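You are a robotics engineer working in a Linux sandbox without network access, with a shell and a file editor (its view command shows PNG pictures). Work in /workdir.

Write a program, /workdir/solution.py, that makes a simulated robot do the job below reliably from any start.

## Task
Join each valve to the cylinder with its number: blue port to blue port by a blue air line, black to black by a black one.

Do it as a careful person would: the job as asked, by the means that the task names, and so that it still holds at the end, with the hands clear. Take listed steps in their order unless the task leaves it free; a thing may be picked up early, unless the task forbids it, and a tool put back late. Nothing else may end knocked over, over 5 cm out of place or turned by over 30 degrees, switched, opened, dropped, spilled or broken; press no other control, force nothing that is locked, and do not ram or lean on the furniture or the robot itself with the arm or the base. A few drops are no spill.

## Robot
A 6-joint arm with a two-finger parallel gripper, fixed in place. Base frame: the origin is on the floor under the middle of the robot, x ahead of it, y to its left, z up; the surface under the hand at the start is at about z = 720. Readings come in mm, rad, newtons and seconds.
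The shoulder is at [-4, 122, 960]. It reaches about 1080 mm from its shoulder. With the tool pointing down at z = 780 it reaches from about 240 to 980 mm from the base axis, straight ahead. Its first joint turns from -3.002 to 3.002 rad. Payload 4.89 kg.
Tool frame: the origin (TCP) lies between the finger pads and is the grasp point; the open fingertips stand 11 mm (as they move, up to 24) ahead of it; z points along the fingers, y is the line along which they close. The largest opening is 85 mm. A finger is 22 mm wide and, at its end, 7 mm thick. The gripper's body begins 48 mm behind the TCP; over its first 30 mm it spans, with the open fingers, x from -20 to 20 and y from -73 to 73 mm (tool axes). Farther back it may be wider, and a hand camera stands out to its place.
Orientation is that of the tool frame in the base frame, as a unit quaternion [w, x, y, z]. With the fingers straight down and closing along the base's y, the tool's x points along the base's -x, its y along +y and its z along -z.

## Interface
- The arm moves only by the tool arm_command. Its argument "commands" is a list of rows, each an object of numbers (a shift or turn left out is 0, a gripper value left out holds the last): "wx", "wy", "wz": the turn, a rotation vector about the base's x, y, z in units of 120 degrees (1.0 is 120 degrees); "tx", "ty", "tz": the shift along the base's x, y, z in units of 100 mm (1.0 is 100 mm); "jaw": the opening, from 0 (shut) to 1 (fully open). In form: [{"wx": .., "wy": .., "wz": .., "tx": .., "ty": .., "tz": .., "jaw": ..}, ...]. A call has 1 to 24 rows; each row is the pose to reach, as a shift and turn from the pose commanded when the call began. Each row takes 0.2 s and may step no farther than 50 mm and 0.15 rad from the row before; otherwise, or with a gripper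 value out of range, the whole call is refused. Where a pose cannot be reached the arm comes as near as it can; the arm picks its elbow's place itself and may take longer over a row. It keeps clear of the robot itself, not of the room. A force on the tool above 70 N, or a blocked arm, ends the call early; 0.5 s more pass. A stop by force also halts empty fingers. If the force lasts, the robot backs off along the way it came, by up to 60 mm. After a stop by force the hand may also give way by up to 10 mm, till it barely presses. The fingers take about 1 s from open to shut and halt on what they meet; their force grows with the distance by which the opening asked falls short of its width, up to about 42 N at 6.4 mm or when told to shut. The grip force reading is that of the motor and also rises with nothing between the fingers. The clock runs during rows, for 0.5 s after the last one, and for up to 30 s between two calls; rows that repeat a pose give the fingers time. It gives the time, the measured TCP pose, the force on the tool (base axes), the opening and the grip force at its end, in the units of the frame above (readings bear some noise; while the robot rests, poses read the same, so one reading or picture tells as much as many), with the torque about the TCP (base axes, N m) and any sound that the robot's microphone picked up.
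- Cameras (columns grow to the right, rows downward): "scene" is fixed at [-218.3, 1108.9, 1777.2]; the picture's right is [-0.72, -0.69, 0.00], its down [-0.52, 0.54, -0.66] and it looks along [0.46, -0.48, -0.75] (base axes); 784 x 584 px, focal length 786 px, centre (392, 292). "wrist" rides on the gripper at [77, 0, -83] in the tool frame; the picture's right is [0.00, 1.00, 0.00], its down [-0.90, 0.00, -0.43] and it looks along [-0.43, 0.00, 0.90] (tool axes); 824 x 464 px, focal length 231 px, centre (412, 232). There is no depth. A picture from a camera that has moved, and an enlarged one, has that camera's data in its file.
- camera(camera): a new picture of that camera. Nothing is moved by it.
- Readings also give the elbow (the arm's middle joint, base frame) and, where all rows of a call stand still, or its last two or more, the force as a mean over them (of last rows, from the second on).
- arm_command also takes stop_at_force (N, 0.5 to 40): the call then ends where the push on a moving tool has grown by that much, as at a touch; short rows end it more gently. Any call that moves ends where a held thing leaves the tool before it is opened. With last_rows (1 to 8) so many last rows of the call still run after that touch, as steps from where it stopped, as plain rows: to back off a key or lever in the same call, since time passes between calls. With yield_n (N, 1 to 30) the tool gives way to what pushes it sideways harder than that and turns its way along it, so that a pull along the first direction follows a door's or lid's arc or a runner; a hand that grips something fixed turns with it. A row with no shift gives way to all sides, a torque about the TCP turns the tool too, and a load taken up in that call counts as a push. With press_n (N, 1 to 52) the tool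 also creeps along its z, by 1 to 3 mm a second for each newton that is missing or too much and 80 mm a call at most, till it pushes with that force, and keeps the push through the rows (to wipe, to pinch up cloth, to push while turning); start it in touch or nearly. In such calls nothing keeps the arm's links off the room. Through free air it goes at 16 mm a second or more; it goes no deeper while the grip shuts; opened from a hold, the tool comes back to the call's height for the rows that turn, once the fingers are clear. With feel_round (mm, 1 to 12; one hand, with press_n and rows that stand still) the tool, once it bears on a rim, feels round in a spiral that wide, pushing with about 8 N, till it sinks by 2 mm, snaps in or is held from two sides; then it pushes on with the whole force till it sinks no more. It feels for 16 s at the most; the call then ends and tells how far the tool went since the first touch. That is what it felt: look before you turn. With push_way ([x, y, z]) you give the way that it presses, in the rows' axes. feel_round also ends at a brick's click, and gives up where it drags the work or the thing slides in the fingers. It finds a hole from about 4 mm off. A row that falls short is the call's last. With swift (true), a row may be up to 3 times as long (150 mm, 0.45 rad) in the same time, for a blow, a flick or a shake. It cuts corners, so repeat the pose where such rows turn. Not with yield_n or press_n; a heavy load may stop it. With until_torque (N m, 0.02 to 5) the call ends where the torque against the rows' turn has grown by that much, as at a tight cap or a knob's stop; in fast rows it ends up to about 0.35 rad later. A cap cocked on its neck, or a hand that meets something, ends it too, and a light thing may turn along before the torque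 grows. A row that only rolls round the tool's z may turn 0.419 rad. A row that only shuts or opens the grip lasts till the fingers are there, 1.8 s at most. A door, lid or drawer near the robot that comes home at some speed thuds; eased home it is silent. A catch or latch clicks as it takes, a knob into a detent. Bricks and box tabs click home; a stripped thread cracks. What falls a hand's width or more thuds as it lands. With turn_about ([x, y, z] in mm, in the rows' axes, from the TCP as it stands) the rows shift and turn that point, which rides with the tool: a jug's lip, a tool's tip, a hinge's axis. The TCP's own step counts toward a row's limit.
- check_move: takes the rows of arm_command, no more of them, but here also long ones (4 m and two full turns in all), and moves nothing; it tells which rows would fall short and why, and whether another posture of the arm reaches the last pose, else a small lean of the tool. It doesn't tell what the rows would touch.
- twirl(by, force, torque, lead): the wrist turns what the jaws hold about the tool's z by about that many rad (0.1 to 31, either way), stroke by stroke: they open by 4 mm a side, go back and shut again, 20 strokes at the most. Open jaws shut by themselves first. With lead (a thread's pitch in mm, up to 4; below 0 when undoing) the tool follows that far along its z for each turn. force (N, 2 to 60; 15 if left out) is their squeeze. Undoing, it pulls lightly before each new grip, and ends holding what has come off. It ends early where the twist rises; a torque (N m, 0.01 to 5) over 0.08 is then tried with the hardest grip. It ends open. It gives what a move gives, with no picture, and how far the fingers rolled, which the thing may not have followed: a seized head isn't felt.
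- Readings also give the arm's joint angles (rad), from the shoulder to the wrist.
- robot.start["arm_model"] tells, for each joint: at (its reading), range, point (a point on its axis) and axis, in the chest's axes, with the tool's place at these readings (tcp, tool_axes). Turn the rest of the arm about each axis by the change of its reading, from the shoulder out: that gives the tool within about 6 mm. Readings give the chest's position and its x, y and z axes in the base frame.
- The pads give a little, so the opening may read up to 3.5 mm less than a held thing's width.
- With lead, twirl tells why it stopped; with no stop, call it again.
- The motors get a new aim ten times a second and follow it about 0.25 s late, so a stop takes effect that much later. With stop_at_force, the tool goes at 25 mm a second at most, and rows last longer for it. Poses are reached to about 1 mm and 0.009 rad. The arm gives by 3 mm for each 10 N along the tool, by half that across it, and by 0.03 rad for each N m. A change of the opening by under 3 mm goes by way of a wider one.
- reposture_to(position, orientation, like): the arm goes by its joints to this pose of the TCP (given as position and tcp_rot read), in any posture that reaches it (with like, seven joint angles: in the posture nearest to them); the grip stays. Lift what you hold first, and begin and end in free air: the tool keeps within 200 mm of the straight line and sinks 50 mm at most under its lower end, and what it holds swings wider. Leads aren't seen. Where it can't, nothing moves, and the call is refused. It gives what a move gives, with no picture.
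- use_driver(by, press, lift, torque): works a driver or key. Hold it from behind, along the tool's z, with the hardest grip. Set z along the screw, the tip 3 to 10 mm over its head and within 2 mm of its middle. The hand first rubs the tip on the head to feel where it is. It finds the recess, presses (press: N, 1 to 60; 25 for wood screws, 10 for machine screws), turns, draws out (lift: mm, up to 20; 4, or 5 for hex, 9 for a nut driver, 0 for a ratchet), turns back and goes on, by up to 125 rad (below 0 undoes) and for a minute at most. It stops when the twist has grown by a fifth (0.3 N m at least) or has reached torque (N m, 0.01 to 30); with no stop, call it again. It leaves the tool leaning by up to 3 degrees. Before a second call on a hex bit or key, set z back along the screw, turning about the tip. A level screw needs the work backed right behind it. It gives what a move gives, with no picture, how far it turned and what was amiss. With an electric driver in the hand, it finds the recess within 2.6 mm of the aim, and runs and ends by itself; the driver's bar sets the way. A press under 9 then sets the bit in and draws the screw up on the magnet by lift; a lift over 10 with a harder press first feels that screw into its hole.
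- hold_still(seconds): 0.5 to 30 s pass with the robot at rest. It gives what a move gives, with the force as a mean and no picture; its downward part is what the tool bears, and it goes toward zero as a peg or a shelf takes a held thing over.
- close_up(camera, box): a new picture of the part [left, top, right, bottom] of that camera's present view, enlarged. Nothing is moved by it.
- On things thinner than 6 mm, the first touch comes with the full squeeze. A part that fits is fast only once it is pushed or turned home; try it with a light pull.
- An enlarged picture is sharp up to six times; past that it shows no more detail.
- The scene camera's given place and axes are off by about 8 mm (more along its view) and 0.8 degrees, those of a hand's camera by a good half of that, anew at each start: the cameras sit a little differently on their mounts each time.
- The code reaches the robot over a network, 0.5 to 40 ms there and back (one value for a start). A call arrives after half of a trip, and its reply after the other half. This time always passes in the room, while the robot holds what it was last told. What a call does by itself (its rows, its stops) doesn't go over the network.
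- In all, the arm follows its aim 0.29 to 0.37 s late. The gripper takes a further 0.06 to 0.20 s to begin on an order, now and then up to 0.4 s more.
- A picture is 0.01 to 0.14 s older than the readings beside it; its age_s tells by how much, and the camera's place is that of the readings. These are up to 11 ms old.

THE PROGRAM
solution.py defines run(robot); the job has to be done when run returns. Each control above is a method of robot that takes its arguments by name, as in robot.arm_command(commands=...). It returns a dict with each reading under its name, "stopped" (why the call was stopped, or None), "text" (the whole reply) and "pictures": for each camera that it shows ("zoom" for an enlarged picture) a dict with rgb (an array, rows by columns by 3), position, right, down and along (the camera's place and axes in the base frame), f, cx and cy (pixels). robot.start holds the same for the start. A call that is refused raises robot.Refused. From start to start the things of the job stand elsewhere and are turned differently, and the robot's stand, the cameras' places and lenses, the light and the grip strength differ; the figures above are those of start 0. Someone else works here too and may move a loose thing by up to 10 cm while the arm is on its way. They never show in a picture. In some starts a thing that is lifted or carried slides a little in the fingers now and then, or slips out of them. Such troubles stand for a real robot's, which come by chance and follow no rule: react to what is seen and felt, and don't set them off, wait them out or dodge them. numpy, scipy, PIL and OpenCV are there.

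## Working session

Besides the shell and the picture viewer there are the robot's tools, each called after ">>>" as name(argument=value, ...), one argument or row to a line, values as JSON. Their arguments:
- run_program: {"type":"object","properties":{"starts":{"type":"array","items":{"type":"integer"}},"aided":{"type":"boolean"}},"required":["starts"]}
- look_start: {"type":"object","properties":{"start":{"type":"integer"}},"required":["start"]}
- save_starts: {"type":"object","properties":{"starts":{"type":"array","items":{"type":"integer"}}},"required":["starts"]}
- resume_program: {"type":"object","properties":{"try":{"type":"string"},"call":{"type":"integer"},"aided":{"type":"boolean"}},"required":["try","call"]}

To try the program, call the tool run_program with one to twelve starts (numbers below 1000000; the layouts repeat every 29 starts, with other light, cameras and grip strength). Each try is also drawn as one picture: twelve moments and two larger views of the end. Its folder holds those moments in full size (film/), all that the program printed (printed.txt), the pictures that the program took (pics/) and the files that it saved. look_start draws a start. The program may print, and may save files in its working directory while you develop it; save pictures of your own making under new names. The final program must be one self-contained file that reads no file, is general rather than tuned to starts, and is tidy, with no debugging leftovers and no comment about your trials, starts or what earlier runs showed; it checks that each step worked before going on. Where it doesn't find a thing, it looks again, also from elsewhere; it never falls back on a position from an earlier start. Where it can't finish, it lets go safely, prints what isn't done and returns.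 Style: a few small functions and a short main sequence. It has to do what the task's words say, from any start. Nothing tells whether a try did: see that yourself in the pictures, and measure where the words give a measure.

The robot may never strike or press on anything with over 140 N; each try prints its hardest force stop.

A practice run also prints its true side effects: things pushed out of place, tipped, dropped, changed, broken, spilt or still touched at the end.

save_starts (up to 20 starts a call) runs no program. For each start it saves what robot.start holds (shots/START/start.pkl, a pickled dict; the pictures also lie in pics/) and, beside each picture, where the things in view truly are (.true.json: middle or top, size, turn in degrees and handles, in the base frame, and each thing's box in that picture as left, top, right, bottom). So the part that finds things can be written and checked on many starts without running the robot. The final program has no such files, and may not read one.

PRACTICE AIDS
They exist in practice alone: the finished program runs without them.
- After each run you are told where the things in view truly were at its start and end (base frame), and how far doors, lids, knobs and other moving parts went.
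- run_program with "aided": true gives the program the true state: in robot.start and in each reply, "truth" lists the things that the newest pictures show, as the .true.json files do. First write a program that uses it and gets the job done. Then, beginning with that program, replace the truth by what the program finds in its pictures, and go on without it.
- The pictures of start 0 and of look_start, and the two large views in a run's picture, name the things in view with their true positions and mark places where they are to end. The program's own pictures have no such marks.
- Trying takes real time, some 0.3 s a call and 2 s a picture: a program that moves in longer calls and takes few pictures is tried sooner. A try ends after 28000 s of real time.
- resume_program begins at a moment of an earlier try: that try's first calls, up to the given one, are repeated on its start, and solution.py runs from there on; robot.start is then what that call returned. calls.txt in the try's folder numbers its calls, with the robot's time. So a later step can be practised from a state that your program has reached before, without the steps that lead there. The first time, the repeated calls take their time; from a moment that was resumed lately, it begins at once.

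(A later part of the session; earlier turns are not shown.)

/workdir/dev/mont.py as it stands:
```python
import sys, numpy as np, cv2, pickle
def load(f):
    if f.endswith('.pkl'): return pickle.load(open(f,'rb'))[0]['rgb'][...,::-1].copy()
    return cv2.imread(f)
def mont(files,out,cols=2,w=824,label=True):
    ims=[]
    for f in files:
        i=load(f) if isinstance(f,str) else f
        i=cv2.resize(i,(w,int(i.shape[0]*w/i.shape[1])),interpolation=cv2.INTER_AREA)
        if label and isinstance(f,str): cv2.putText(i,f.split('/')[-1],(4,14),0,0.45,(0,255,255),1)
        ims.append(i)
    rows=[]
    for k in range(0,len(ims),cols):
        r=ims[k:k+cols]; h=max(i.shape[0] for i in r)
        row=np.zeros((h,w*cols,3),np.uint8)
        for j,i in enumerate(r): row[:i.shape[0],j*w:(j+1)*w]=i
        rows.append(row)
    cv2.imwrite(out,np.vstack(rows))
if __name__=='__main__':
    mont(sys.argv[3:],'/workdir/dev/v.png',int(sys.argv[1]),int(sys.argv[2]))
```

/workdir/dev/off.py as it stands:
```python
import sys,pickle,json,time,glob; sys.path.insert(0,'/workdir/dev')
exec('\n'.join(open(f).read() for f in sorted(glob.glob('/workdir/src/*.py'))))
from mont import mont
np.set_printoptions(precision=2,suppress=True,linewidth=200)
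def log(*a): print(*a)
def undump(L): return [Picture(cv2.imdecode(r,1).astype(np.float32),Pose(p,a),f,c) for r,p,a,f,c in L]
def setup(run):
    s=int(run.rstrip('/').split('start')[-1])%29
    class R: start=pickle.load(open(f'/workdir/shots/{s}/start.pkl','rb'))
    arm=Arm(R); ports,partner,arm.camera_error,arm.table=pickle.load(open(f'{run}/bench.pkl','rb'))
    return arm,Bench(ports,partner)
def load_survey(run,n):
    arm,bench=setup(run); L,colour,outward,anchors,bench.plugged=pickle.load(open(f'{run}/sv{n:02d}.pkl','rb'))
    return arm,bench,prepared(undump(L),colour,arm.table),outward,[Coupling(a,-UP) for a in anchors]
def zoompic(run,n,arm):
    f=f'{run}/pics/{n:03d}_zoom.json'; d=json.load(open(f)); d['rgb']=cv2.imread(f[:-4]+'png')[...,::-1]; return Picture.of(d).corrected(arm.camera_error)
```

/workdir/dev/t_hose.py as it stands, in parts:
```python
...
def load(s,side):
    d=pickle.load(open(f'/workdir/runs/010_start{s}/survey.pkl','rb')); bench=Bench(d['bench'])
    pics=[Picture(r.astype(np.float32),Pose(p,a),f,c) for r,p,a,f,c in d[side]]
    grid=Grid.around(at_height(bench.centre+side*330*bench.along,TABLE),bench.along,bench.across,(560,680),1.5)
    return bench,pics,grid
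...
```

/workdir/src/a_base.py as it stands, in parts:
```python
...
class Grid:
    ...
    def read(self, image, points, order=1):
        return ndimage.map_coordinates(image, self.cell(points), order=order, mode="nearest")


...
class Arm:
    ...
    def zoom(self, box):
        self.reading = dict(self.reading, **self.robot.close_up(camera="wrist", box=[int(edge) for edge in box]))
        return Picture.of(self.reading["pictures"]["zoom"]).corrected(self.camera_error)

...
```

```bash
cd /workdir && cut -c1-170 runs/013_start0/log.txt
```

```text
39 survey 0 6s black (0.44,0.44 0.71/0.51 b0) (0.47,0.45 0.71/0.48 b1) (0.47,0.46 0.69/0.46 b2) (0.45,0.45 0.75/0.55 b0)
39 first [3.1, 1.1, 9.0, 10.7, 20.7, 18.4, 3.6, 1.4]
39 take 32 0 True 0.18 0
50 hover 0.7065396 0.52
55 grip 13.60 [-0.2 -0.1  0. ]
55 plug (0, 1, 1) -105
71 carried True [-0.8 -0.3  0. ]
71 hold 0.59701794 [-0.8 -0.5  2.4] 31.74 0.21
77 pressed [ 0.3 -0.6  0.8] snap  it sank and bears again, or is h [-0.8 -0.2  6.9]
86 retreat True [-0.1 -0.2 -0.1] 959.40
87 scene 1
97 survey 1 5s black (0.46,0.46 0.70/0.45 b2) (0.47,0.45 0.69/0.44 b2) (0.44,0.44 0.71/0.51 b0) (0.45,- 0.67/0.00 b0)
97 second True False (48, 0, True, 1.0)
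110 hover 0.6725229 0.91
116 grip 13.80 [-0.1  0.1  0. ]
116 plug (1, 1, 3) -25
142 carried True [-0.2  0.9 -0.1]
142 hold 0.5512815 [-0.4 -0.5  0.1] 43.50 -0.17
147 pressed [0.4 0.  1.6] snap  it sank and bears again, or is h [-0.   0.2  6.2]
156 retreat True [-0.4  0.   0.1] 959.90
157 scene 2
157 first [17.8, 19.5, 21.3, 19.1, 2.2, 4.4]
157 take 32 0 True 0.00 0
165 hover 0.7112169 0.48
170 grip 13.40 [-0.2 -0.   0.1]
170 plug (0, 1, 3) -95
191 carried True [-0.3 -0.5 -0.4]
191 hold 0.60783523 [-1.4 -0.5  2.5] 32.24 0.30
197 pressed [ 0.4 -0.6  0.7] snap  it sank and bears again, or is h [-0.2 -1.4  6.8]
207 retreat True [0.  0.4 0.5] 959.30
208 scene 3
218 survey 2 4s black (0.47,0.46 0.69/0.45 b2) (0.46,0.46 0.67/0.43 b1) (0.43,- 0.69/0.00 b0)
218 second True False (48, 0, True, 1.0)
230 hover 0.6671641 0.96
235 grip 13.50 [ 0.  -0.1  0.2]
235 plug (1, 1, 2) 105
254 carried True [-0.1 -0.1 -0.1]
254 hold 0.5084299 [-1.9  0.1  3.1] 39.98 0.10
265 pressed [-3.4  2.8 -0.3] snap  it sank and bears again, or is h [-0.2 -0.5  7.6]
275 retreat True [0.9 0.7 0.6] 960.40
276 scene 4
276 first [16.7, 18.3, 12.1, 10.1]
276 take 32 0 True 0.53 1
287 hover 0.6202896 0.76
292 grip 13.50 [-0.1 -0.1  0.2]
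294 stopped stopped in row 6: the held thing left the tool; the commanded pose is now the measured one [ 0.2  0.1 -0.6] [725.  417.3 789.6]
294 TROUBLE the coupling slipped out of the fingers
305 retreat True [-0.6  0.5  1.1] 960.10
317 survey 3 4s black (0.46,0.47 0.71/0.47 b2) (0.46,0.47 0.71/0.47 b2)
317 first [16.6, 18.4, 20.2, 18.2]
317 take 32 0 True 0.00 2
325 hover 0.7096865 0.91
330 grip 13.80 [-0.1  0.1  0. ]
355 plug (0, 1, 0) -5
370 carried True [-1.4 -1.1  0.9]
370 hold 0.5344625 [-1.2 -0.5  2. ] 33.10 -0.17
379 pressed [1.4 1.3 0.2] snap  it sank and bears again, or is h [-0.8 -1.   7.8]
388 retreat True [ 0.6 -0.3  0. ] 959.50
389 scene 5
401 survey 4 3s black (0.47,0.46 0.74/0.54 b0) (0.44,- 0.66/0.00 b0)
401 second True False (40, 0, True, 0.5)
411 hover 0.679202 0.51
416 grip 13.50 [ 0.  -0.2 -0.1]
416 plug (1, 1, 1) 105
434 carried True [ 0.4 -0.5 -1. ]
434 hold 0.52620053 [-1.7 -0.1 -0.9] 38.21 1.01
439 pressed [-0.2  0.5  1.2] snap  it sank and bears again, or is h [-0.1  0.2  7.1]
448 retreat True [-0.7 -0.7 -0.9] 959.80
449 scene 6
449 first [1.5, 5.5]
449 take 32 0 True 0.35 0
459 hover 0.70753974 0.42
465 grip 13.70 [-0.1  0.1  0.1]
465 plug (0, 1, 2) -5
486 carried True [-0.2 -0.1  0.1]
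486 hold 0.5779624 [-0.7 -0.2  1. ] 32.78 -0.13
491 pressed [0.6 0.9 0.7] snap  it sank and bears again, or is h [-0.4 -0.3  7.7]
500 retreat True [-0.4 -0.5 -0.1] 959.50
501 scene 7
515 survey 5 2s black (0.47,- 0.78/0.00 b0)
515 second True False (76, 0, False, 6.0)
526 hover 0.6714974 0.35
531 grip 13.50 [ 0.1 -0.  -0. ]
534 hold 0.4529673 [-2.4 -0.2  4.5] 76.95 -0.74
541 caged 0.29373142 [-0.3 -1.6  0. ]
541 TROUBLE the coupling did not stay where it was laid
553 retreat True [-0.1 -0.7 -0.2] 959.50
572 survey 6 2s black (0.44,- 0.74/0.00 b0)
572 second True False (40, 0, True, 0.5)
583 hover 0.71284664 0.75
588 grip 13.20 [-0.1  0.1 -0.1]
588 plug (1, 1, 0) 105
603 carried True [0.  0.9 0.9]
603 hold 0.5559243 [ 0.1 -0.1  0.6] 39.44 0.78
609 pressed [0.4 0.2 1.2] snap  it sank and bears again, or is h [0.6 0.3 7.2]
619 retreat True [-0.2 -0.2 -0.4] 959.80
620 scene 8
632 survey 7 6s blue (0.50,0.49 0.82/0.62 b0) (0.49,0.50 0.85/0.43 b2) (0.46,0.45 0.86/0.66 b0) (0.44,0.50 0.83/0.43 b0)
632 first [1.4, 3.2, 16.9, 18.8, 2.8, 7.4, 3.9, 6.1]
632 take 32 0 True 0.00 0
643 hover 0.82925004 0.43
649 grip 13.50 [0.1 0.1 0.1]
649 plug (0, 0, 2) 55
666 carried True [-0.6 -0.9  0.1]
666 hold 0.6346091 [-0.1  0.3  0.7] 32.87 -0.09
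672 pressed [-0.1  0.2  0.7] snap  it sank and bears again, or is h [-1.   0.   7.2]
682 retreat True [-0.4  0.1 -0.4] 959.70
683 scene 9
693 survey 8 5s blue (0.50,0.50 0.85/0.44 b2) (0.46,0.46 0.86/0.66 b0) (0.44,0.50 0.83/0.44 b0)
711 survey 9 8s blue (0.44,0.45 0.85/0.45 b2) (0.45,0.46 0.87/0.67 b0) (0.43,0.48 0.85/0.45 b1)
711 second False None None
734 grip 13.20 [ 0.2  0.1 -0.1]
762 plug (0, 0, 2) 5
780 carried True [ 0.1 -0.2 -0.5]
780 hold 0.7019472 [-1.6 -0.2  0.4] 34.61 -0.22
785 pressed [0.1 0.5 0.8] snap  it sank and bears again, or is h [-0.2  0.1  6.9]
794 retreat True [ 0.1 -0.5  1. ] 960.20
795 scene 10
807 survey 10 5s blue (0.49,0.49 0.85/0.44 b2) (0.46,0.46 0.87/0.67 b0) (0.44,0.50 0.84/0.44 b0)
824 survey 11 9s blue (0.45,0.44 0.85/0.41 b2) (0.36,0.00 0.74/0.54 b0) (0.44,0.44 0.88/0.68 b0) (0.43,0.47 0.85/0.41 b0)
824 second True False (32, 0, True, 0.0)
840 hover 0.7835042 0.33
846 grip 13.60 [0.1 0.1 0.4]
846 plug (1, 0, 0) 65
871 carried True [ 0.2 -0.4 -0.2]
871 hold 0.61375713 [0.4 0.1 0. ] 33.17 0.39
877 pressed [0.1 0.1 0.5] snap  it sank and bears again, or is h [-0.8  0.7  7.4]
887 retreat True [ 0.6 -0.1  0.9] 960.40
888 scene 11
888 first [19.6, 17.7, 3.6, 6.3, 4.8, 6.4]
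888 take 48 0 True 1.00 0
892 hover 0.8425905 0.67
898 grip 13.60 [0.3 0.  0.1]
898 plug (0, 0, 0) 55
920 carried True [ 0.4 -0.7 -1. ]
920 hold 0.695317 [-0.5  0.1  0.6] 48.47 0.08
927 pressed [-0.   0.3  1.3] snap  it sank and bears again, or is h [0.7 0.6 6.6]
937 retreat True [-0.3 -0.1  0.2] 959.50
938 scene 12
948 survey 12 4s blue (0.50,0.49 0.85/0.43 b2) (0.44,0.49 0.83/0.43 b1) (0.45,- 0.65/0.00 b0)
948 second True False (62, -15, False, 8.0)
962 hover 0.8049664 1.33
967 grip 13.50 [ 0.2 -0.2  0.1]
971 hold 0.6389686 [-0.5 -0.6  0.3] 54.87 0.09
976 caged 0.71526027 [ 0.  -0.9  0. ]
980 grip 13.00 [-0.4 -0.4  0.3]
980 plug (1, 0, 1) -85
1001 carried True [ 0.  -0.4 -0.1]
1001 hold 0.58985907 [-2.6 -0.9 -1.7] 29.39 -0.18
1007 pressed [ 0.3 -0.7  0.7] snap  it sank and bears again, or is h [ 0.1 -1.2  6.7]
1016 retreat True [0.2 0.5 0.2] 959.50
1017 scene 13
1017 first [16.5, 18.4, 11.5, 13.7]
1017 take 32 0 True 2.29 1
1027 hover 0.83531666 0.67
1032 grip 13.40 [1.5 0.6 4.5]
1058 plug (0, 0, 3) 5
1071 carried True [0.2 1.  0. ]
1071 hold 0.6561479 [-0.8 -0.5  1.2] 33.20 -0.49
1077 pressed [0.6 0.5 0.4] snap  it sank and bears again, or is h [ 0.7 -0.7  6.4]
1087 retreat True [ 0.2 -1.1  0.3] 960.90
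1088 scene 14
1100 survey 13 3s blue (0.48,0.49 0.88/0.68 b0) (0.53,- 0.63/0.00 b0)
1100 second True False None
1120 grip 13.60 [-0.9  1.1  0.1]
1145 plug (0, 0, 3) 5
1160 carried True [-0.5  0.3 -0.6]
1160 hold 0.6121008 [-2.  -0.2  0.3] 32.41 0.78
1166 pressed [0.6 0.9 0.7] snap  it sank and bears again, or is h [0.  0.3 7.9]
1176 retreat True [ 0.1 -0.7 -0.2] 960.10
1176 scene 15
1188 survey 14 3s blue (0.49,0.50 0.88/0.68 b0) (0.50,- 0.72/0.00 b0)
1188 second True False (76, 0, False, 6.0)
1198 hover 0.8078382 0.69
1203 grip 13.10 [-0.1 -0.1  0.1]
1206 hold 0.58722955 [-2.3 -1.   3.2] 72.73 0.94
1213 caged 0.8195596 [-0.6  0.9  0. ]
1216 grip 13.40 [0.1 0.4 0.1]
1216 plug (1, 0, 2) -95
1233 carried True [-0.2  0.5  0.4]
1233 hold 0.6599503 [-0.9 -0.5  0.8] 30.71 0.01
1239 pressed [-0.2  0.1  1. ] snap  it sank and bears again, or is h [-0.6 -0.8  7.9]
1248 retreat True [ 0.9 -0.4  0.3] 959.70
1249 scene 16
1249 first [26.8, 30.1]
1249 take 48 0 True 24.21 0
1258 hover 0.84006256 0.29
1262 stopped stopped in row 6: the force on the tool changed by as much as was asked; the commanded pos [-0.4 -0.6  0. ] [323.7 693.1 756.8]
1264 grip 0.00 [ 0.1 -0.3  2. ]
1264 TROUBLE the fingers missed the coupling
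1275 retreat True [-1.2 -1.1 -0.1] 960.10
1286 survey 15 3s blue (0.49,0.48 0.88/0.68 b0)
1286 first [16.3, 24.9]
1286 take 40 0 True 13.64 0
1292 hover 0.8390248 0.36
1296 stopped stopped in row 7: the force on the tool changed by as much as was asked; the commanded pos [ 0.1 -0.4  2.3] [322.2 695.1 748.7]
1298 grip 13.60 [0.1 0.1 0.3]
1298 plug (0, 0, 1) 15
1318 carried True [0.1 0.1 0.3]
1318 hold 0.6791354 [ 0.4 -0.1 -0.1] 40.26 -0.77
1324 pressed [-0.3 -0.1  1.1] snap  it sank and bears again, or is h [-0.6 -0.1  7.6]
1334 retreat True [ 0.  -0.2  0.6] 959.70
1335 scene 17
1346 survey 16 2s blue (0.50,- 0.64/0.00 b0)
1346 second True False (76, 0, False, 6.0)
1355 hover 0.78882974 0.78
1360 grip 13.20 [0.  0.1 0.2]
1363 hold 0.59048647 [-1.9 -0.9  2.1] 73.31 0.54
1370 caged 0.8276128 [ 2.1 -1.4  0. ]
1372 grip 13.00 [-0.1 -0.  -0. ]
1372 plug (1, 0, 3) -65
1388 carried True [ 0.9 -0.1  0.4]
1388 hold 0.5845583 [-1.7 -0.7  2. ] 35.34 -0.06
1393 pressed [ 0.3 -0.3  1.1] snap  it sank and bears again, or is h [ 0.3 -1.1  7. ]
1403 retreat True [ 0.4 -0.5  0.8] 959.30
1404 scene 18
```

```bash
cd /workdir && for s in 10 17 21; do echo == $s; cut -c1-190 runs/013_start$s/log.txt; done
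```

```text
== 10
40 survey 0 7s black (0.58,0.62 0.72/0.52 b0) (0.54,0.53 0.81/0.61 b0) (0.53,0.51 0.75/0.13 b4) (0.54,0.55 0.67/0.13 b0)
40 first [2.4, 0.2, 3.3, 1.3, 17.7, 19.6, 3.8, 1.3]
40 take 32 0 True 0.00 0
51 hover 0.71449727 0.95
56 grip 13.60 [-0.1  0.1  0. ]
56 plug (0, 1, 1) -95
68 carried True [ 0.3 -0.1  0.7]
68 hold 0.6362288 [-1.6 -0.2  1.8] 31.42 0.26
77 pressed [ 1.4 -1.5 -0.9] snap  it sank and bears again, or is h [-0.3 -0.   8.5]
87 retreat True [-1.1 -0.2  1.5] 959.20
88 scene 1
98 survey 1 6s black (0.54,0.53 0.81/0.61 b0) (0.52,0.52 0.76/0.14 b4) (0.51,0.52 0.63/0.14 b0) (0.60,- 0.70/0.00 b0)
98 second True False (48, 0, True, 1.0)
108 hover 0.7018921 0.51
114 grip 13.70 [-0.   0.   0.8]
114 plug (1, 1, 3) -25
136 carried True [-0.4  0.4  0.4]
136 hold 0.56083244 [ 0.2 -0.7  0.2] 49.61 1.01
143 pressed [-0.4 -0.   0.5] snap  it sank and bears again, or is h [-0.7 -0.4  7.8]
153 retreat True [ 0.7  0.5 -0.4] 960.00
154 scene 2
154 first [4.0, 2.0, 18.3, 20.7, 29.6, 44.4]
154 take 32 0 True 0.00 0
162 hover 0.7259244 0.40
167 grip 13.40 [0.1 0.2 0.1]
167 plug (0, 1, 3) -85
186 carried True [-1.1 -0.7 -1.3]
186 hold 0.59442973 [-0.4 -0.4  0.8] 30.45 0.32
194 pressed [ 0.1 -0.2 -2. ] snap  it sank and bears again, or is h [-0.4 -0.1  9.8]
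204 retreat True [-0.1  0.3  0.1] 961.00
205 scene 3
216 survey 2 5s black (0.53,0.51 0.74/0.16 b4) (0.49,0.51 0.64/0.16 b1) (0.55,- 0.72/0.00 b0) (0.34,- 0.47/0.00 b0)
230 survey 3 7s black (0.51,0.52 0.75/0.36 b4) (0.51,0.00 0.65/0.45 b0) (0.47,0.48 0.65/0.36 b0)
230 second True False None
258 grip 13.30 [0.5 0.1 0.2]
288 plug (0, 1, 3) -75
305 carried True [ 0.5 -0.8 -0.3]
305 hold 0.57109493 [-1.2 -0.1  0.7] 34.21 0.27
316 pressed [ 1.  -0.3 -0.5] snap  it sank and bears again, or is h [-0.5 -0.4  7.8]
326 retreat True [ 0.2  0.  -0.2] 960.50
326 scene 4
339 survey 4 5s black (0.52,0.51 0.75/0.37 b4) (0.50,0.51 0.64/0.37 b1) (0.56,- 0.75/0.00 b0)
339 second True False None
359 grip 13.10 [-5.  -0.3  3.7]
389 plug (0, 1, 3) -45
407 carried True [ 0.1  0.1 -0.4]
407 hold 0.50332004 [-0.3 -0.5 -1. ] 33.63 0.19
412 pressed [-1.4  0.2  4.3] None  it sank and bears again, or is h [-0.6 -1.2  7.1]
414 hold 0.5482482 [ 0.7  0.2 -0.5] 28.27 0.33
427 pressed [-1.   0.2  4.7] None  it sank and bears again, or is h [0.3 0.5 8.1]
429 hold 0.55764914 [-0.5 -0.1  1.1] 33.42 0.34
434 pressed [-0.8  0.2  3.2] None  it sank and bears again, or is h [-1.3 -1.1  7.5]
436 scene 5
436 TROUBLE the coupling does not go into its port
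444 retreat True [ 1.3 -0.4  0.9] 959.30
456 survey 5 4s black (0.52,0.51 0.76/0.13 b4) (0.50,0.51 0.63/0.13 b0) (0.55,- 0.65/0.00 b0)
456 first [18.5, 20.5, 28.8, 45.3, 10.2]
456 take 90 0 False 6.23 0
470 hover 0.6751272 0.74
474 stopped stopped in row 7: the force on the tool changed by as much as was asked; the commanded pos [ 0.3 -0.7  0.3] [536.9 450.4 743.8]
475 grip 13.30 [-0.1 -0.   0.9]
484 hold 0.46032256 [-3.5 -0.1  4.6] 89.60 1.75
492 caged 0.32205883 [1.6 1.3 0. ]
495 grip 13.70 [-0.3 -0.   0.1]
521 plug (0, 1, 3) -115
540 carried True [ 0.  -0.1  0.8]
540 hold 0.6445009 [9.9 0.  7.8] 23.32 -0.51
545 pressed [ 0.1  0.3 -0.4] snap  it sank and bears again, or is h [-0.5 -0.7  6.3]
554 retreat True [ 0.1 -0.5 -0.3] 960.60
555 scene 6
565 survey 6 4s black (0.51,0.50 0.72/0.37 b4) (0.50,0.50 0.63/0.37 b0)
580 survey 7 7s black (0.52,0.50 0.71/0.12 b4) (0.49,0.47 0.64/0.12 b0)
580 second False None None
606 grip 13.50 [1.5 0.1 0.5]
637 plug (0, 1, 3) -5
662 carried True [ 0.7 -1.7  0.3]
662 hold 0.54549414 [-0.2 -0.1 -0.6] 31.24 0.21
671 pressed [-0.2  0.6  1.6] None  it sank and bears again, or is h [-0.5 -0.6 11.1]
672 hold 0.52737546 [ 0.2  0.1 -2.2] 40.99 0.67
684 pressed [-2.3 -0.4  4.3] None  it sank and bears again, or is h [-0.  -0.6  7.7]
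686 hold 0.57975256 [-0.9 -0.3  0.4] 42.11 0.18
691 pressed [-1.1 -0.8  4.4] None  it sank and bears again, or is h [-1.  -0.3  7. ]
692 scene 7
692 TROUBLE the coupling does not go into its port
701 retreat True [-0.2  0.  -0.6] 960.30
714 survey 8 4s black (0.53,0.52 0.75/0.13 b4) (0.52,0.52 0.64/0.13 b0) (0.59,- 0.47/0.00 b0)
714 first [18.3, 20.1, 31.0, 45.4, 5.0]
714 take 48 0 True 1.00 0
724 hover 0.61744964 0.18
729 grip 14.10 [-1.   0.4  3.4]
755 plug (0, 1, 3) -95
776 carried True [ 0.3 -0.5  0.2]
776 hold 0.49354345 [-0.3 -0.3  1. ] 47.07 0.15
782 pressed [-0.2  0.5  0.7] snap  it sank and bears again, or is h [-0.4 -0.3  6.4]
792 retreat True [-0.6 -0.5  0.3] 961.00
793 scene 8
804 survey 9 4s black (0.53,0.32 0.66/0.08 b0) (0.52,0.51 0.62/0.08 b4) (0.47,- 0.46/0.00 b0)
804 second True False None
826 grip 13.40 [-2.  -0.3  0.8]
856 plug (0, 1, 3) -125
874 carried True [0.1 0.2 0.3]
874 hold 0.5319175 [ 0.9 -0.1 -2.5] 28.27 0.38
880 pressed [-0.   1.7  1.5] snap  it sank and bears again, or is h [-0.8  0.2  7.4]
889 retreat True [0.5 0.4 0.6] 959.30
890 scene 9
== 17
40 survey 0 7s black (0.57,0.54 0.66/0.45 b2) (0.53,0.54 0.80/0.60 b0) (0.53,0.51 0.69/0.32 b1) (0.51,0.53 0.69/0.32 b2)
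40 first [18.1, 29.3, 2.6, 4.2, 12.9, 10.6, 16.8, 19.8]
40 take 32 0 True 0.53 0
52 hover 0.66241723 0.58
58 grip 13.50 [-0.3 -0.1 -0.1]
58 plug (0, 1, 1) -115
76 carried True [ 0.3  0.  -0.5]
76 hold 0.5960091 [-0.6  0.6  1. ] 33.83 -0.03
82 pressed [ 0.7 -0.6  0.3] snap  it sank and bears again, or is h [ 0.5 -0.8  7. ]
91 retreat True [ 0.2 -1.6 -0.1] 959.70
92 scene 1
103 survey 1 5s black (0.53,0.51 0.71/0.35 b1) (0.52,0.53 0.69/0.35 b3) (0.48,0.41 0.62/0.41 b4) (0.53,- 0.63/0.00 b0)
103 second True False (76, 15, False, 7.2)
114 hover 0.6691266 0.63
120 grip 13.10 [0.1 0.  0.2]
123 hold 0.50416887 [-1.9  0.5  3.2] 74.18 0.54
129 caged 0.32875973 [0.9 2.  0. ]
133 grip 13.70 [ 0.1 -0.2  0.6]
133 plug (1, 1, 3) -145
154 carried True [-0.1  0.1 -0.3]
154 hold 0.2766807 [-1.3 -1.   0.9] 27.39 -1.11
172 scene 2
== 21
38 survey 0 5s black (0.53,0.42 0.69/0.49 b0) (0.57,0.57 0.77/0.19 b0) (0.56,0.56 0.79/0.19 b0) (0.59,0.57 0.85/0.65 b0)
38 first [0.8, 2.4, 1.8, 3.8, 3.4, 1.1, 5.5, 9.6]
38 take 32 0 True 0.35 0
49 hover 0.7348993 0.36
54 grip 13.00 [-0.  0. -0.]
54 plug (0, 1, 1) -125
67 carried True [-0.2 -0.4 -1.3]
67 hold 0.5030385 [-0.5 -0.1  0.3] 31.76 -0.83
74 pressed [ 0.  -0.3 -0.3] snap  it sank and bears again, or is h [-0.8 -0.4  9.2]
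84 retreat True [ 0.   0.  -0.1] 960.10
85 scene 1
95 survey 1 5s black (0.55,0.56 0.78/0.14 b0) (0.56,0.56 0.76/0.14 b0) (0.57,0.57 0.85/0.65 b0) (0.61,- 0.68/0.00 b0)
95 second True False (90, -35, False, 13.7)
108 hover 0.66663367 1.20
113 grip 13.10 [1.7 3.8 7.8]
121 hold 0.5372573 [ 0.9 -0.2  1.8] 79.38 -0.56
128 caged 0.4628315 [2.1 5.5 0. ]
130 grip 13.20 [-0.3 -0.1 -0.1]
130 plug (1, 1, 3) -115
151 carried True [ 0.5  0.  -0.6]
151 hold 0.7166583 [ 9.7  0.1 -2. ] 53.70 0.01
162 scene 2
```

View /workdir/runs/013_start0/film.png

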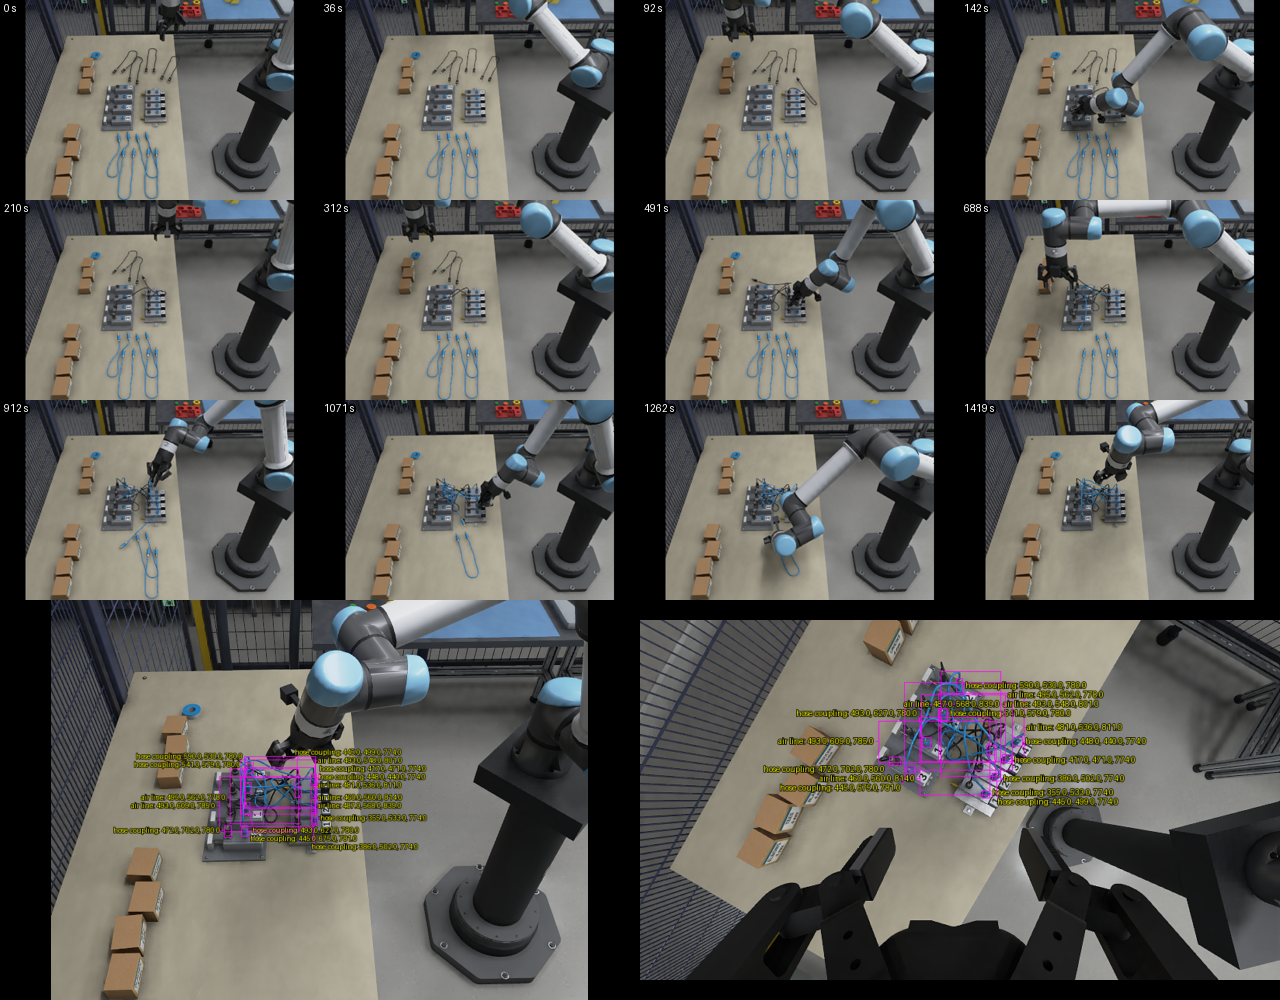

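```bash
cd /workdir && cat > dev/fin.py <<'E'
exec(open('/workdir/dev/off.py').read())
run=sys.argv[1]; L,pl=pickle.load(open(f'{run}/final.pkl','rb'))
mont([np.ascontiguousarray(p.rgb[...,::-1].astype(np.uint8)) for p in undump(L)],'/workdir/dev/v.png',2,824)
E
python3 dev/fin.py runs/013_start0; ls runs/013_start0 | head -50; ls runs/013_start0/pics | wc -l; du -sh runs; df -h /workdir | tail -1
```

```text
bench.pkl
calls.txt
film
film.png
final.pkl
log.txt
pics
printed.txt
sc01.jpg
sc02.jpg
sc03.jpg
sc04.jpg
sc05.jpg
sc06.jpg
sc07.jpg
sc08.jpg
sc09.jpg
sc10.jpg
sc11.jpg
sc12.jpg
sc13.jpg
sc14.jpg
sc15.jpg
sc16.jpg
sc17.jpg
sc18.jpg
solution.py
sv00.jpg
sv00.pkl
sv01.jpg
sv01.pkl
sv02.jpg
sv02.pkl
sv03.jpg
sv03.pkl
sv04.jpg
sv04.pkl
sv05.jpg
sv05.pkl
sv06.jpg
sv06.pkl
sv07.jpg
sv07.pkl
sv08.jpg
sv08.pkl
sv09.jpg
sv09.pkl
sv10.jpg
sv10.pkl
sv11.jpg
356
990M	runs
/dev/vda        252G  2.5G   79G   4% /
```

View /workdir/dev/v.png

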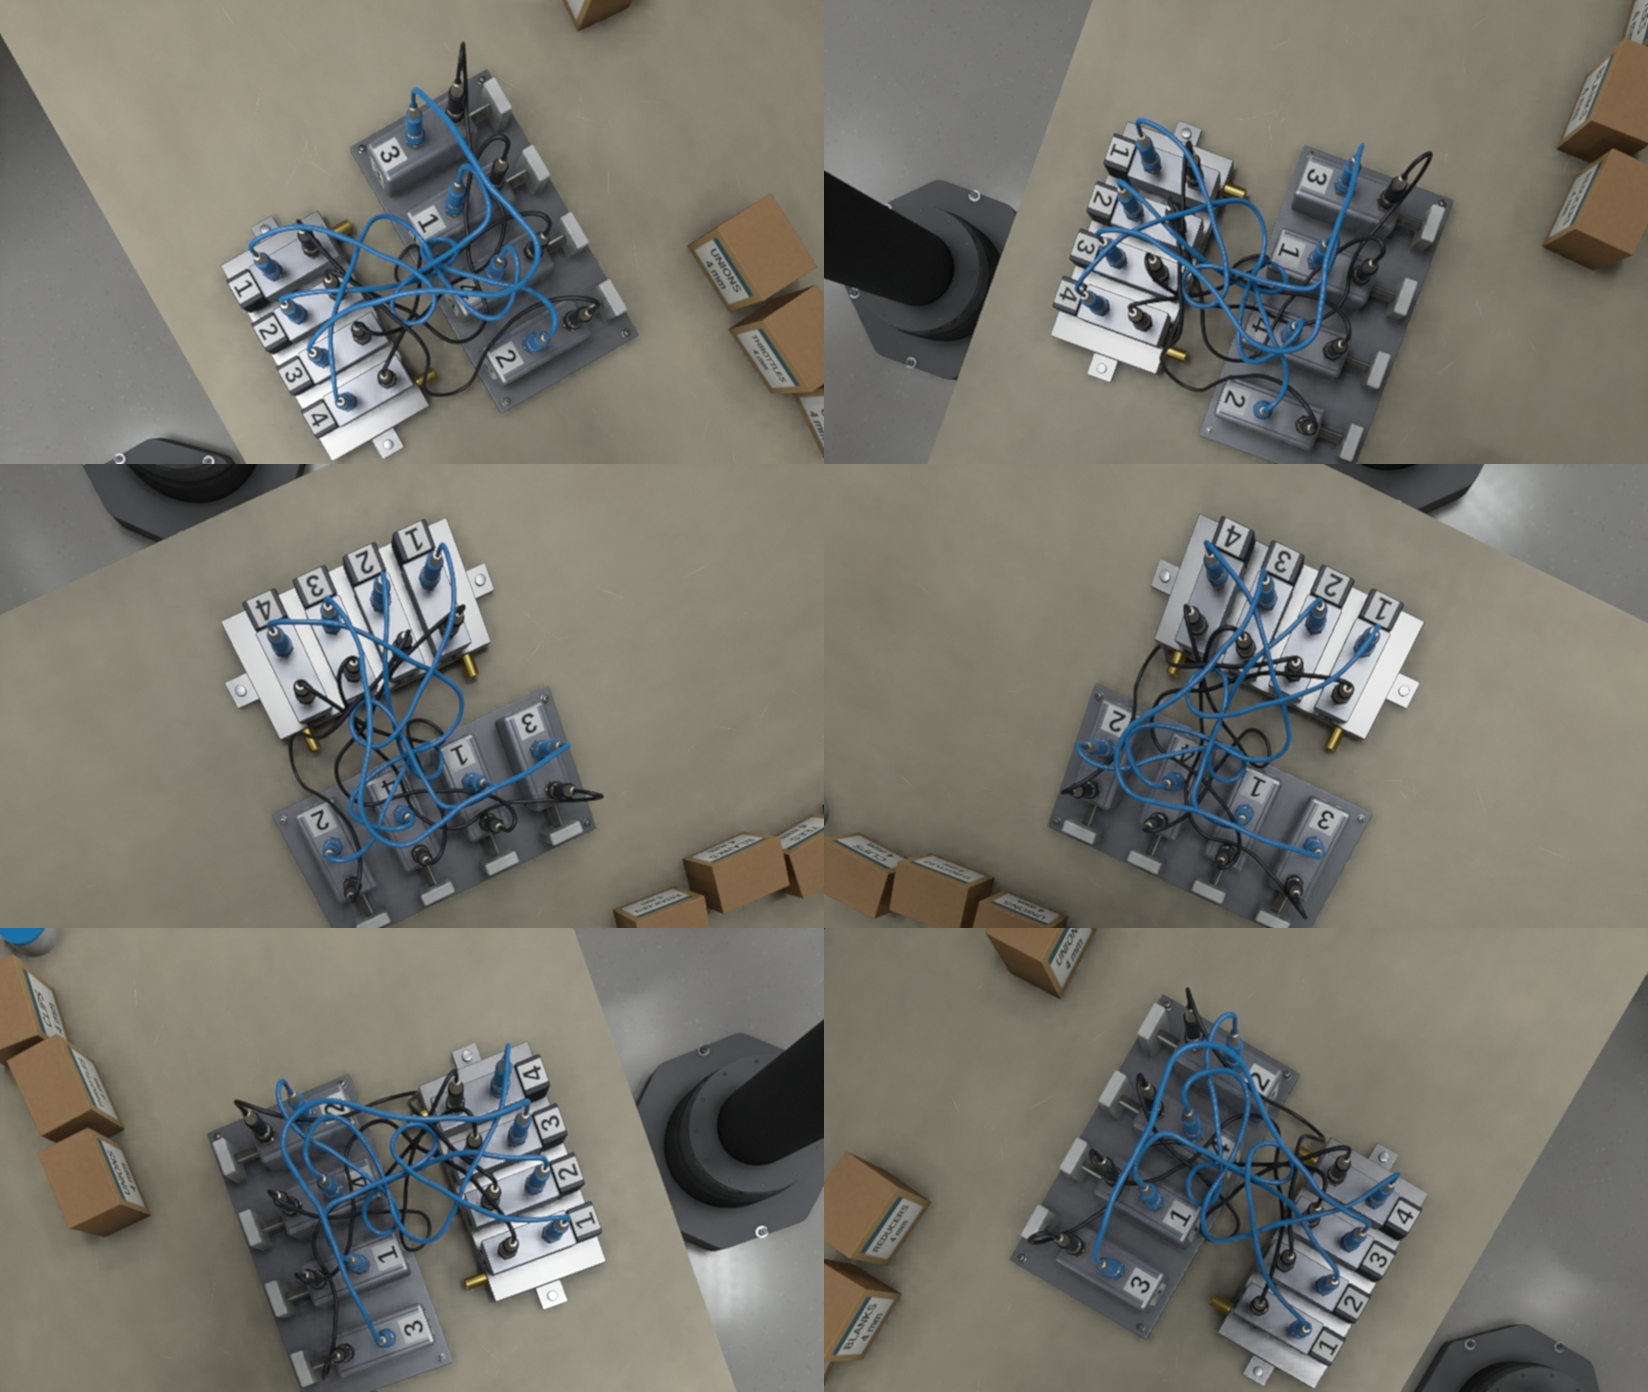

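```bash
cd /workdir && tail -22 runs/013_start21/calls.txt | cut -c1-200; ls runs/013_start21/pics | grep png | tail -6; ls runs/013_start17/pics | grep png | tail -6;  A=$(ls runs/013_start21/pics/*zoom.png | tail -5 | head -4); B=$(ls runs/013_start17/pics/*zoom.png | tail -5| head -4); python3 dev/mont.py 4 412 $A $B
```

```text
57 105.2 s arm_command
58 107.5 s arm_command
59 107.5 s close_up
60 109.0 s arm_command
61 111.0 s arm_command
62 112.7 s arm_command
63 118.2 s arm_command
64 121.1 s arm_command
65 121.1 s close_up
66 123.0 s arm_command
67 124.5 s arm_command
68 127.5 s arm_command
69 127.5 s close_up
70 129.0 s arm_command
71 130.5 s arm_command
72 134.1 s arm_command
73 144.4 s arm_command
74 151.4 s arm_command
75 151.4 s close_up
76 153.0 s arm_command
77 161.6 s arm_command
78 161.6 s close_up
068_zoom.png
072_zoom.png
080_zoom.png
085_zoom.png
092_zoom.png
097_zoom.png
071_zoom.png
074_zoom.png
080_zoom.png
085_zoom.png
093_zoom.png
097_zoom.png
```

View /workdir/dev/v.png

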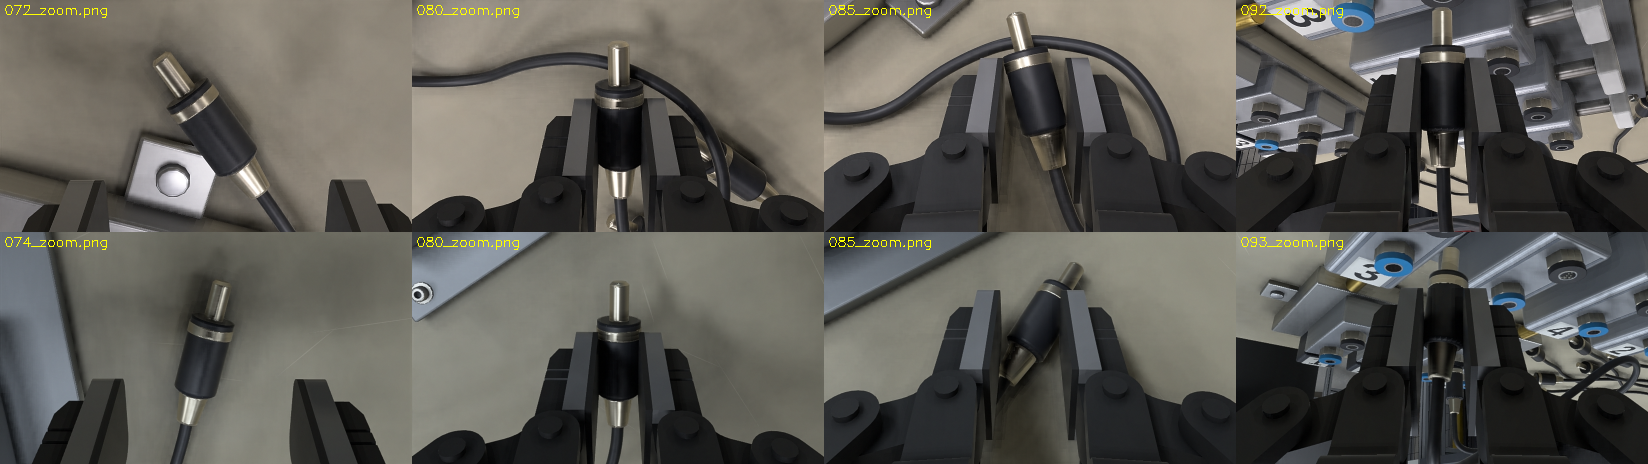

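```bash
cd /workdir && R=runs/013_start10; python3 dev/mont.py 5 380 $R/sv0[0-9].jpg
```

```text
(no output)
```

View /workdir/dev/v.png

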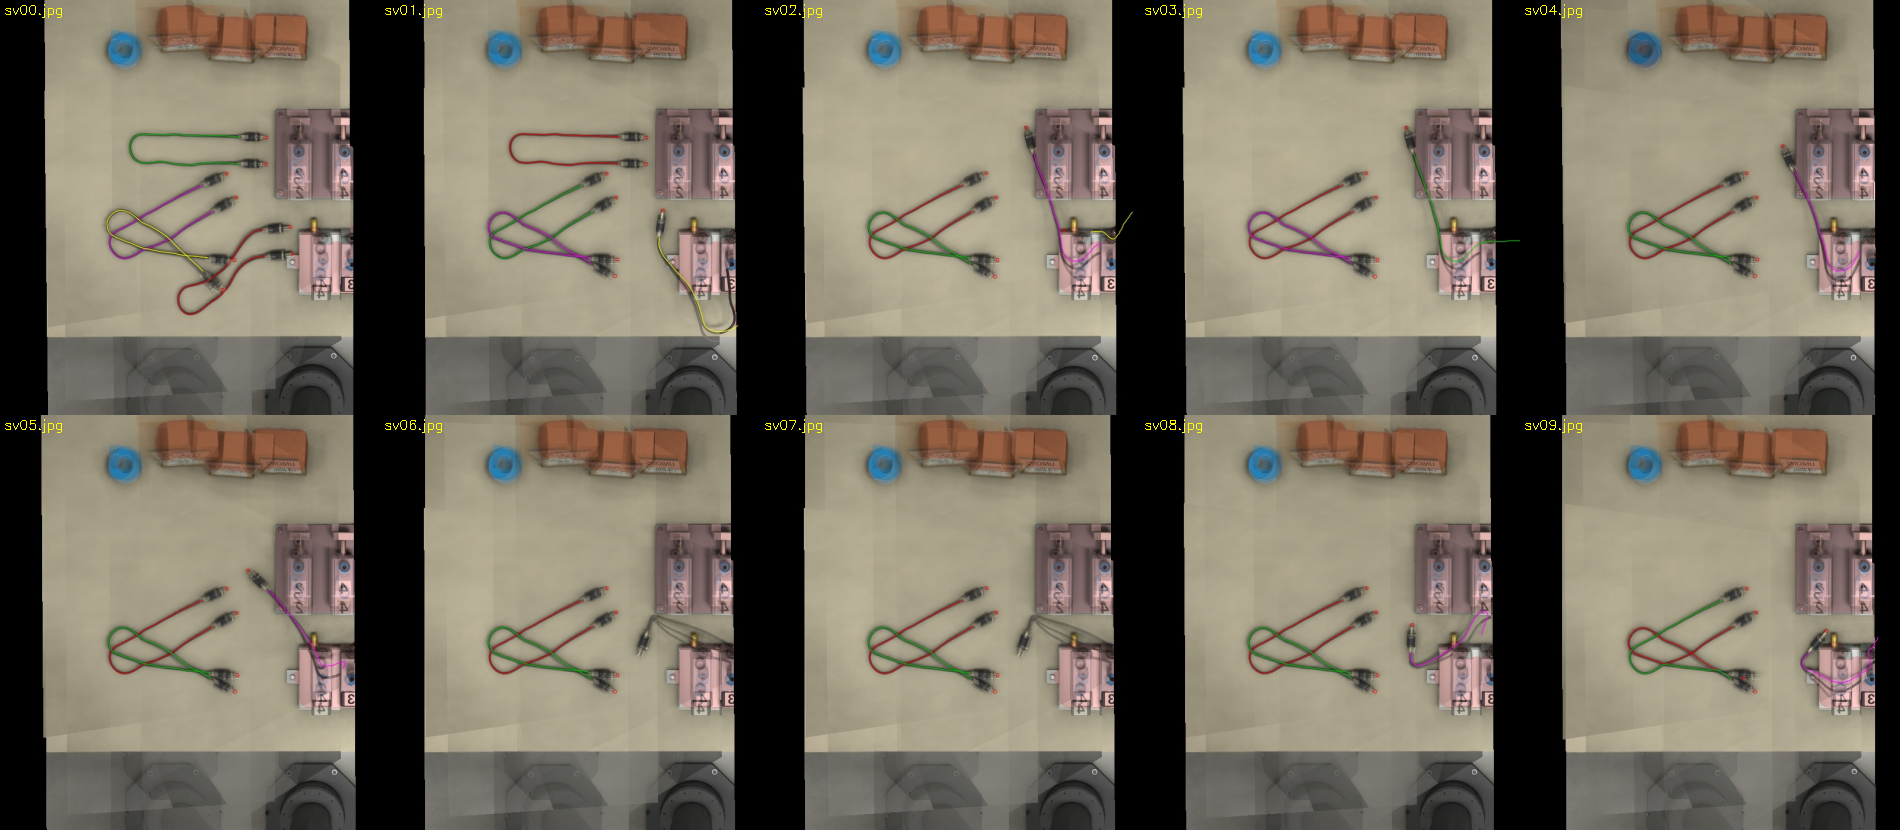

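```bash
cd /workdir && cat > dev/at.py <<'E'
import sys,glob,json,re
run=sys.argv[1]
fs=sorted(glob.glob(run+'/pics/*zoom.json'))
calls=[l.split() for l in open(run+'/calls.txt') if re.match(r'\d+ ',l)]
ts=[float(c[1]) for c in calls if c[3]=='close_up']
assert len(ts)==len(fs),(len(ts),len(fs))
for t in sys.argv[2:]:
    if '-' in t:
        a,b=map(float,t.split('-')); print(*[f[:-4]+'png' for f,x in zip(fs,ts) if a<=x<=b])
    else: print(min(zip(fs,ts),key=lambda p:abs(p[1]-float(t)))[0][:-4]+'png')
E
python3 dev/mont.py 4 470 $(python3 dev/at.py runs/013_start10 305 407 414 429 540 662 672 686 776 874 68 186)
```

```text
(no output)
```

View /workdir/dev/v.png

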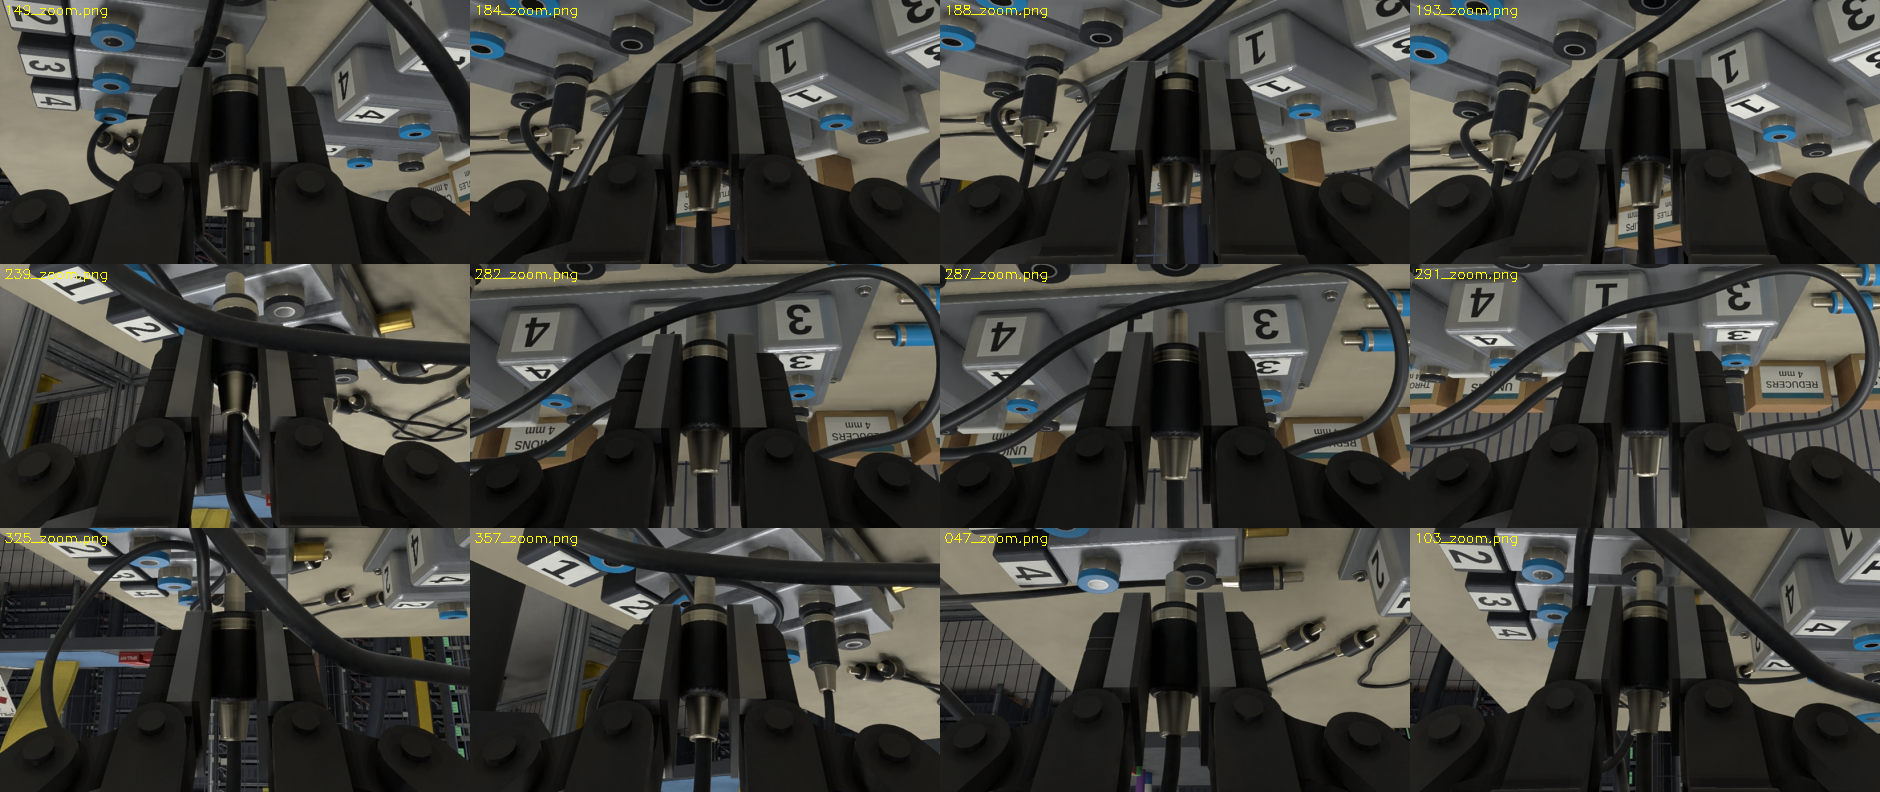

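```bash
cd /workdir && R=runs/013_start0; python3 dev/mont.py 6 320 $R/sv00.jpg $R/sv01.jpg $R/sv02.jpg $R/sv04.jpg $R/sv05.jpg $R/sv06.jpg $R/sv08.jpg $R/sv10.jpg $R/sv12.jpg $R/sv13.jpg $R/sv14.jpg $R/sv15.jpg
```

```text
(no output)
```

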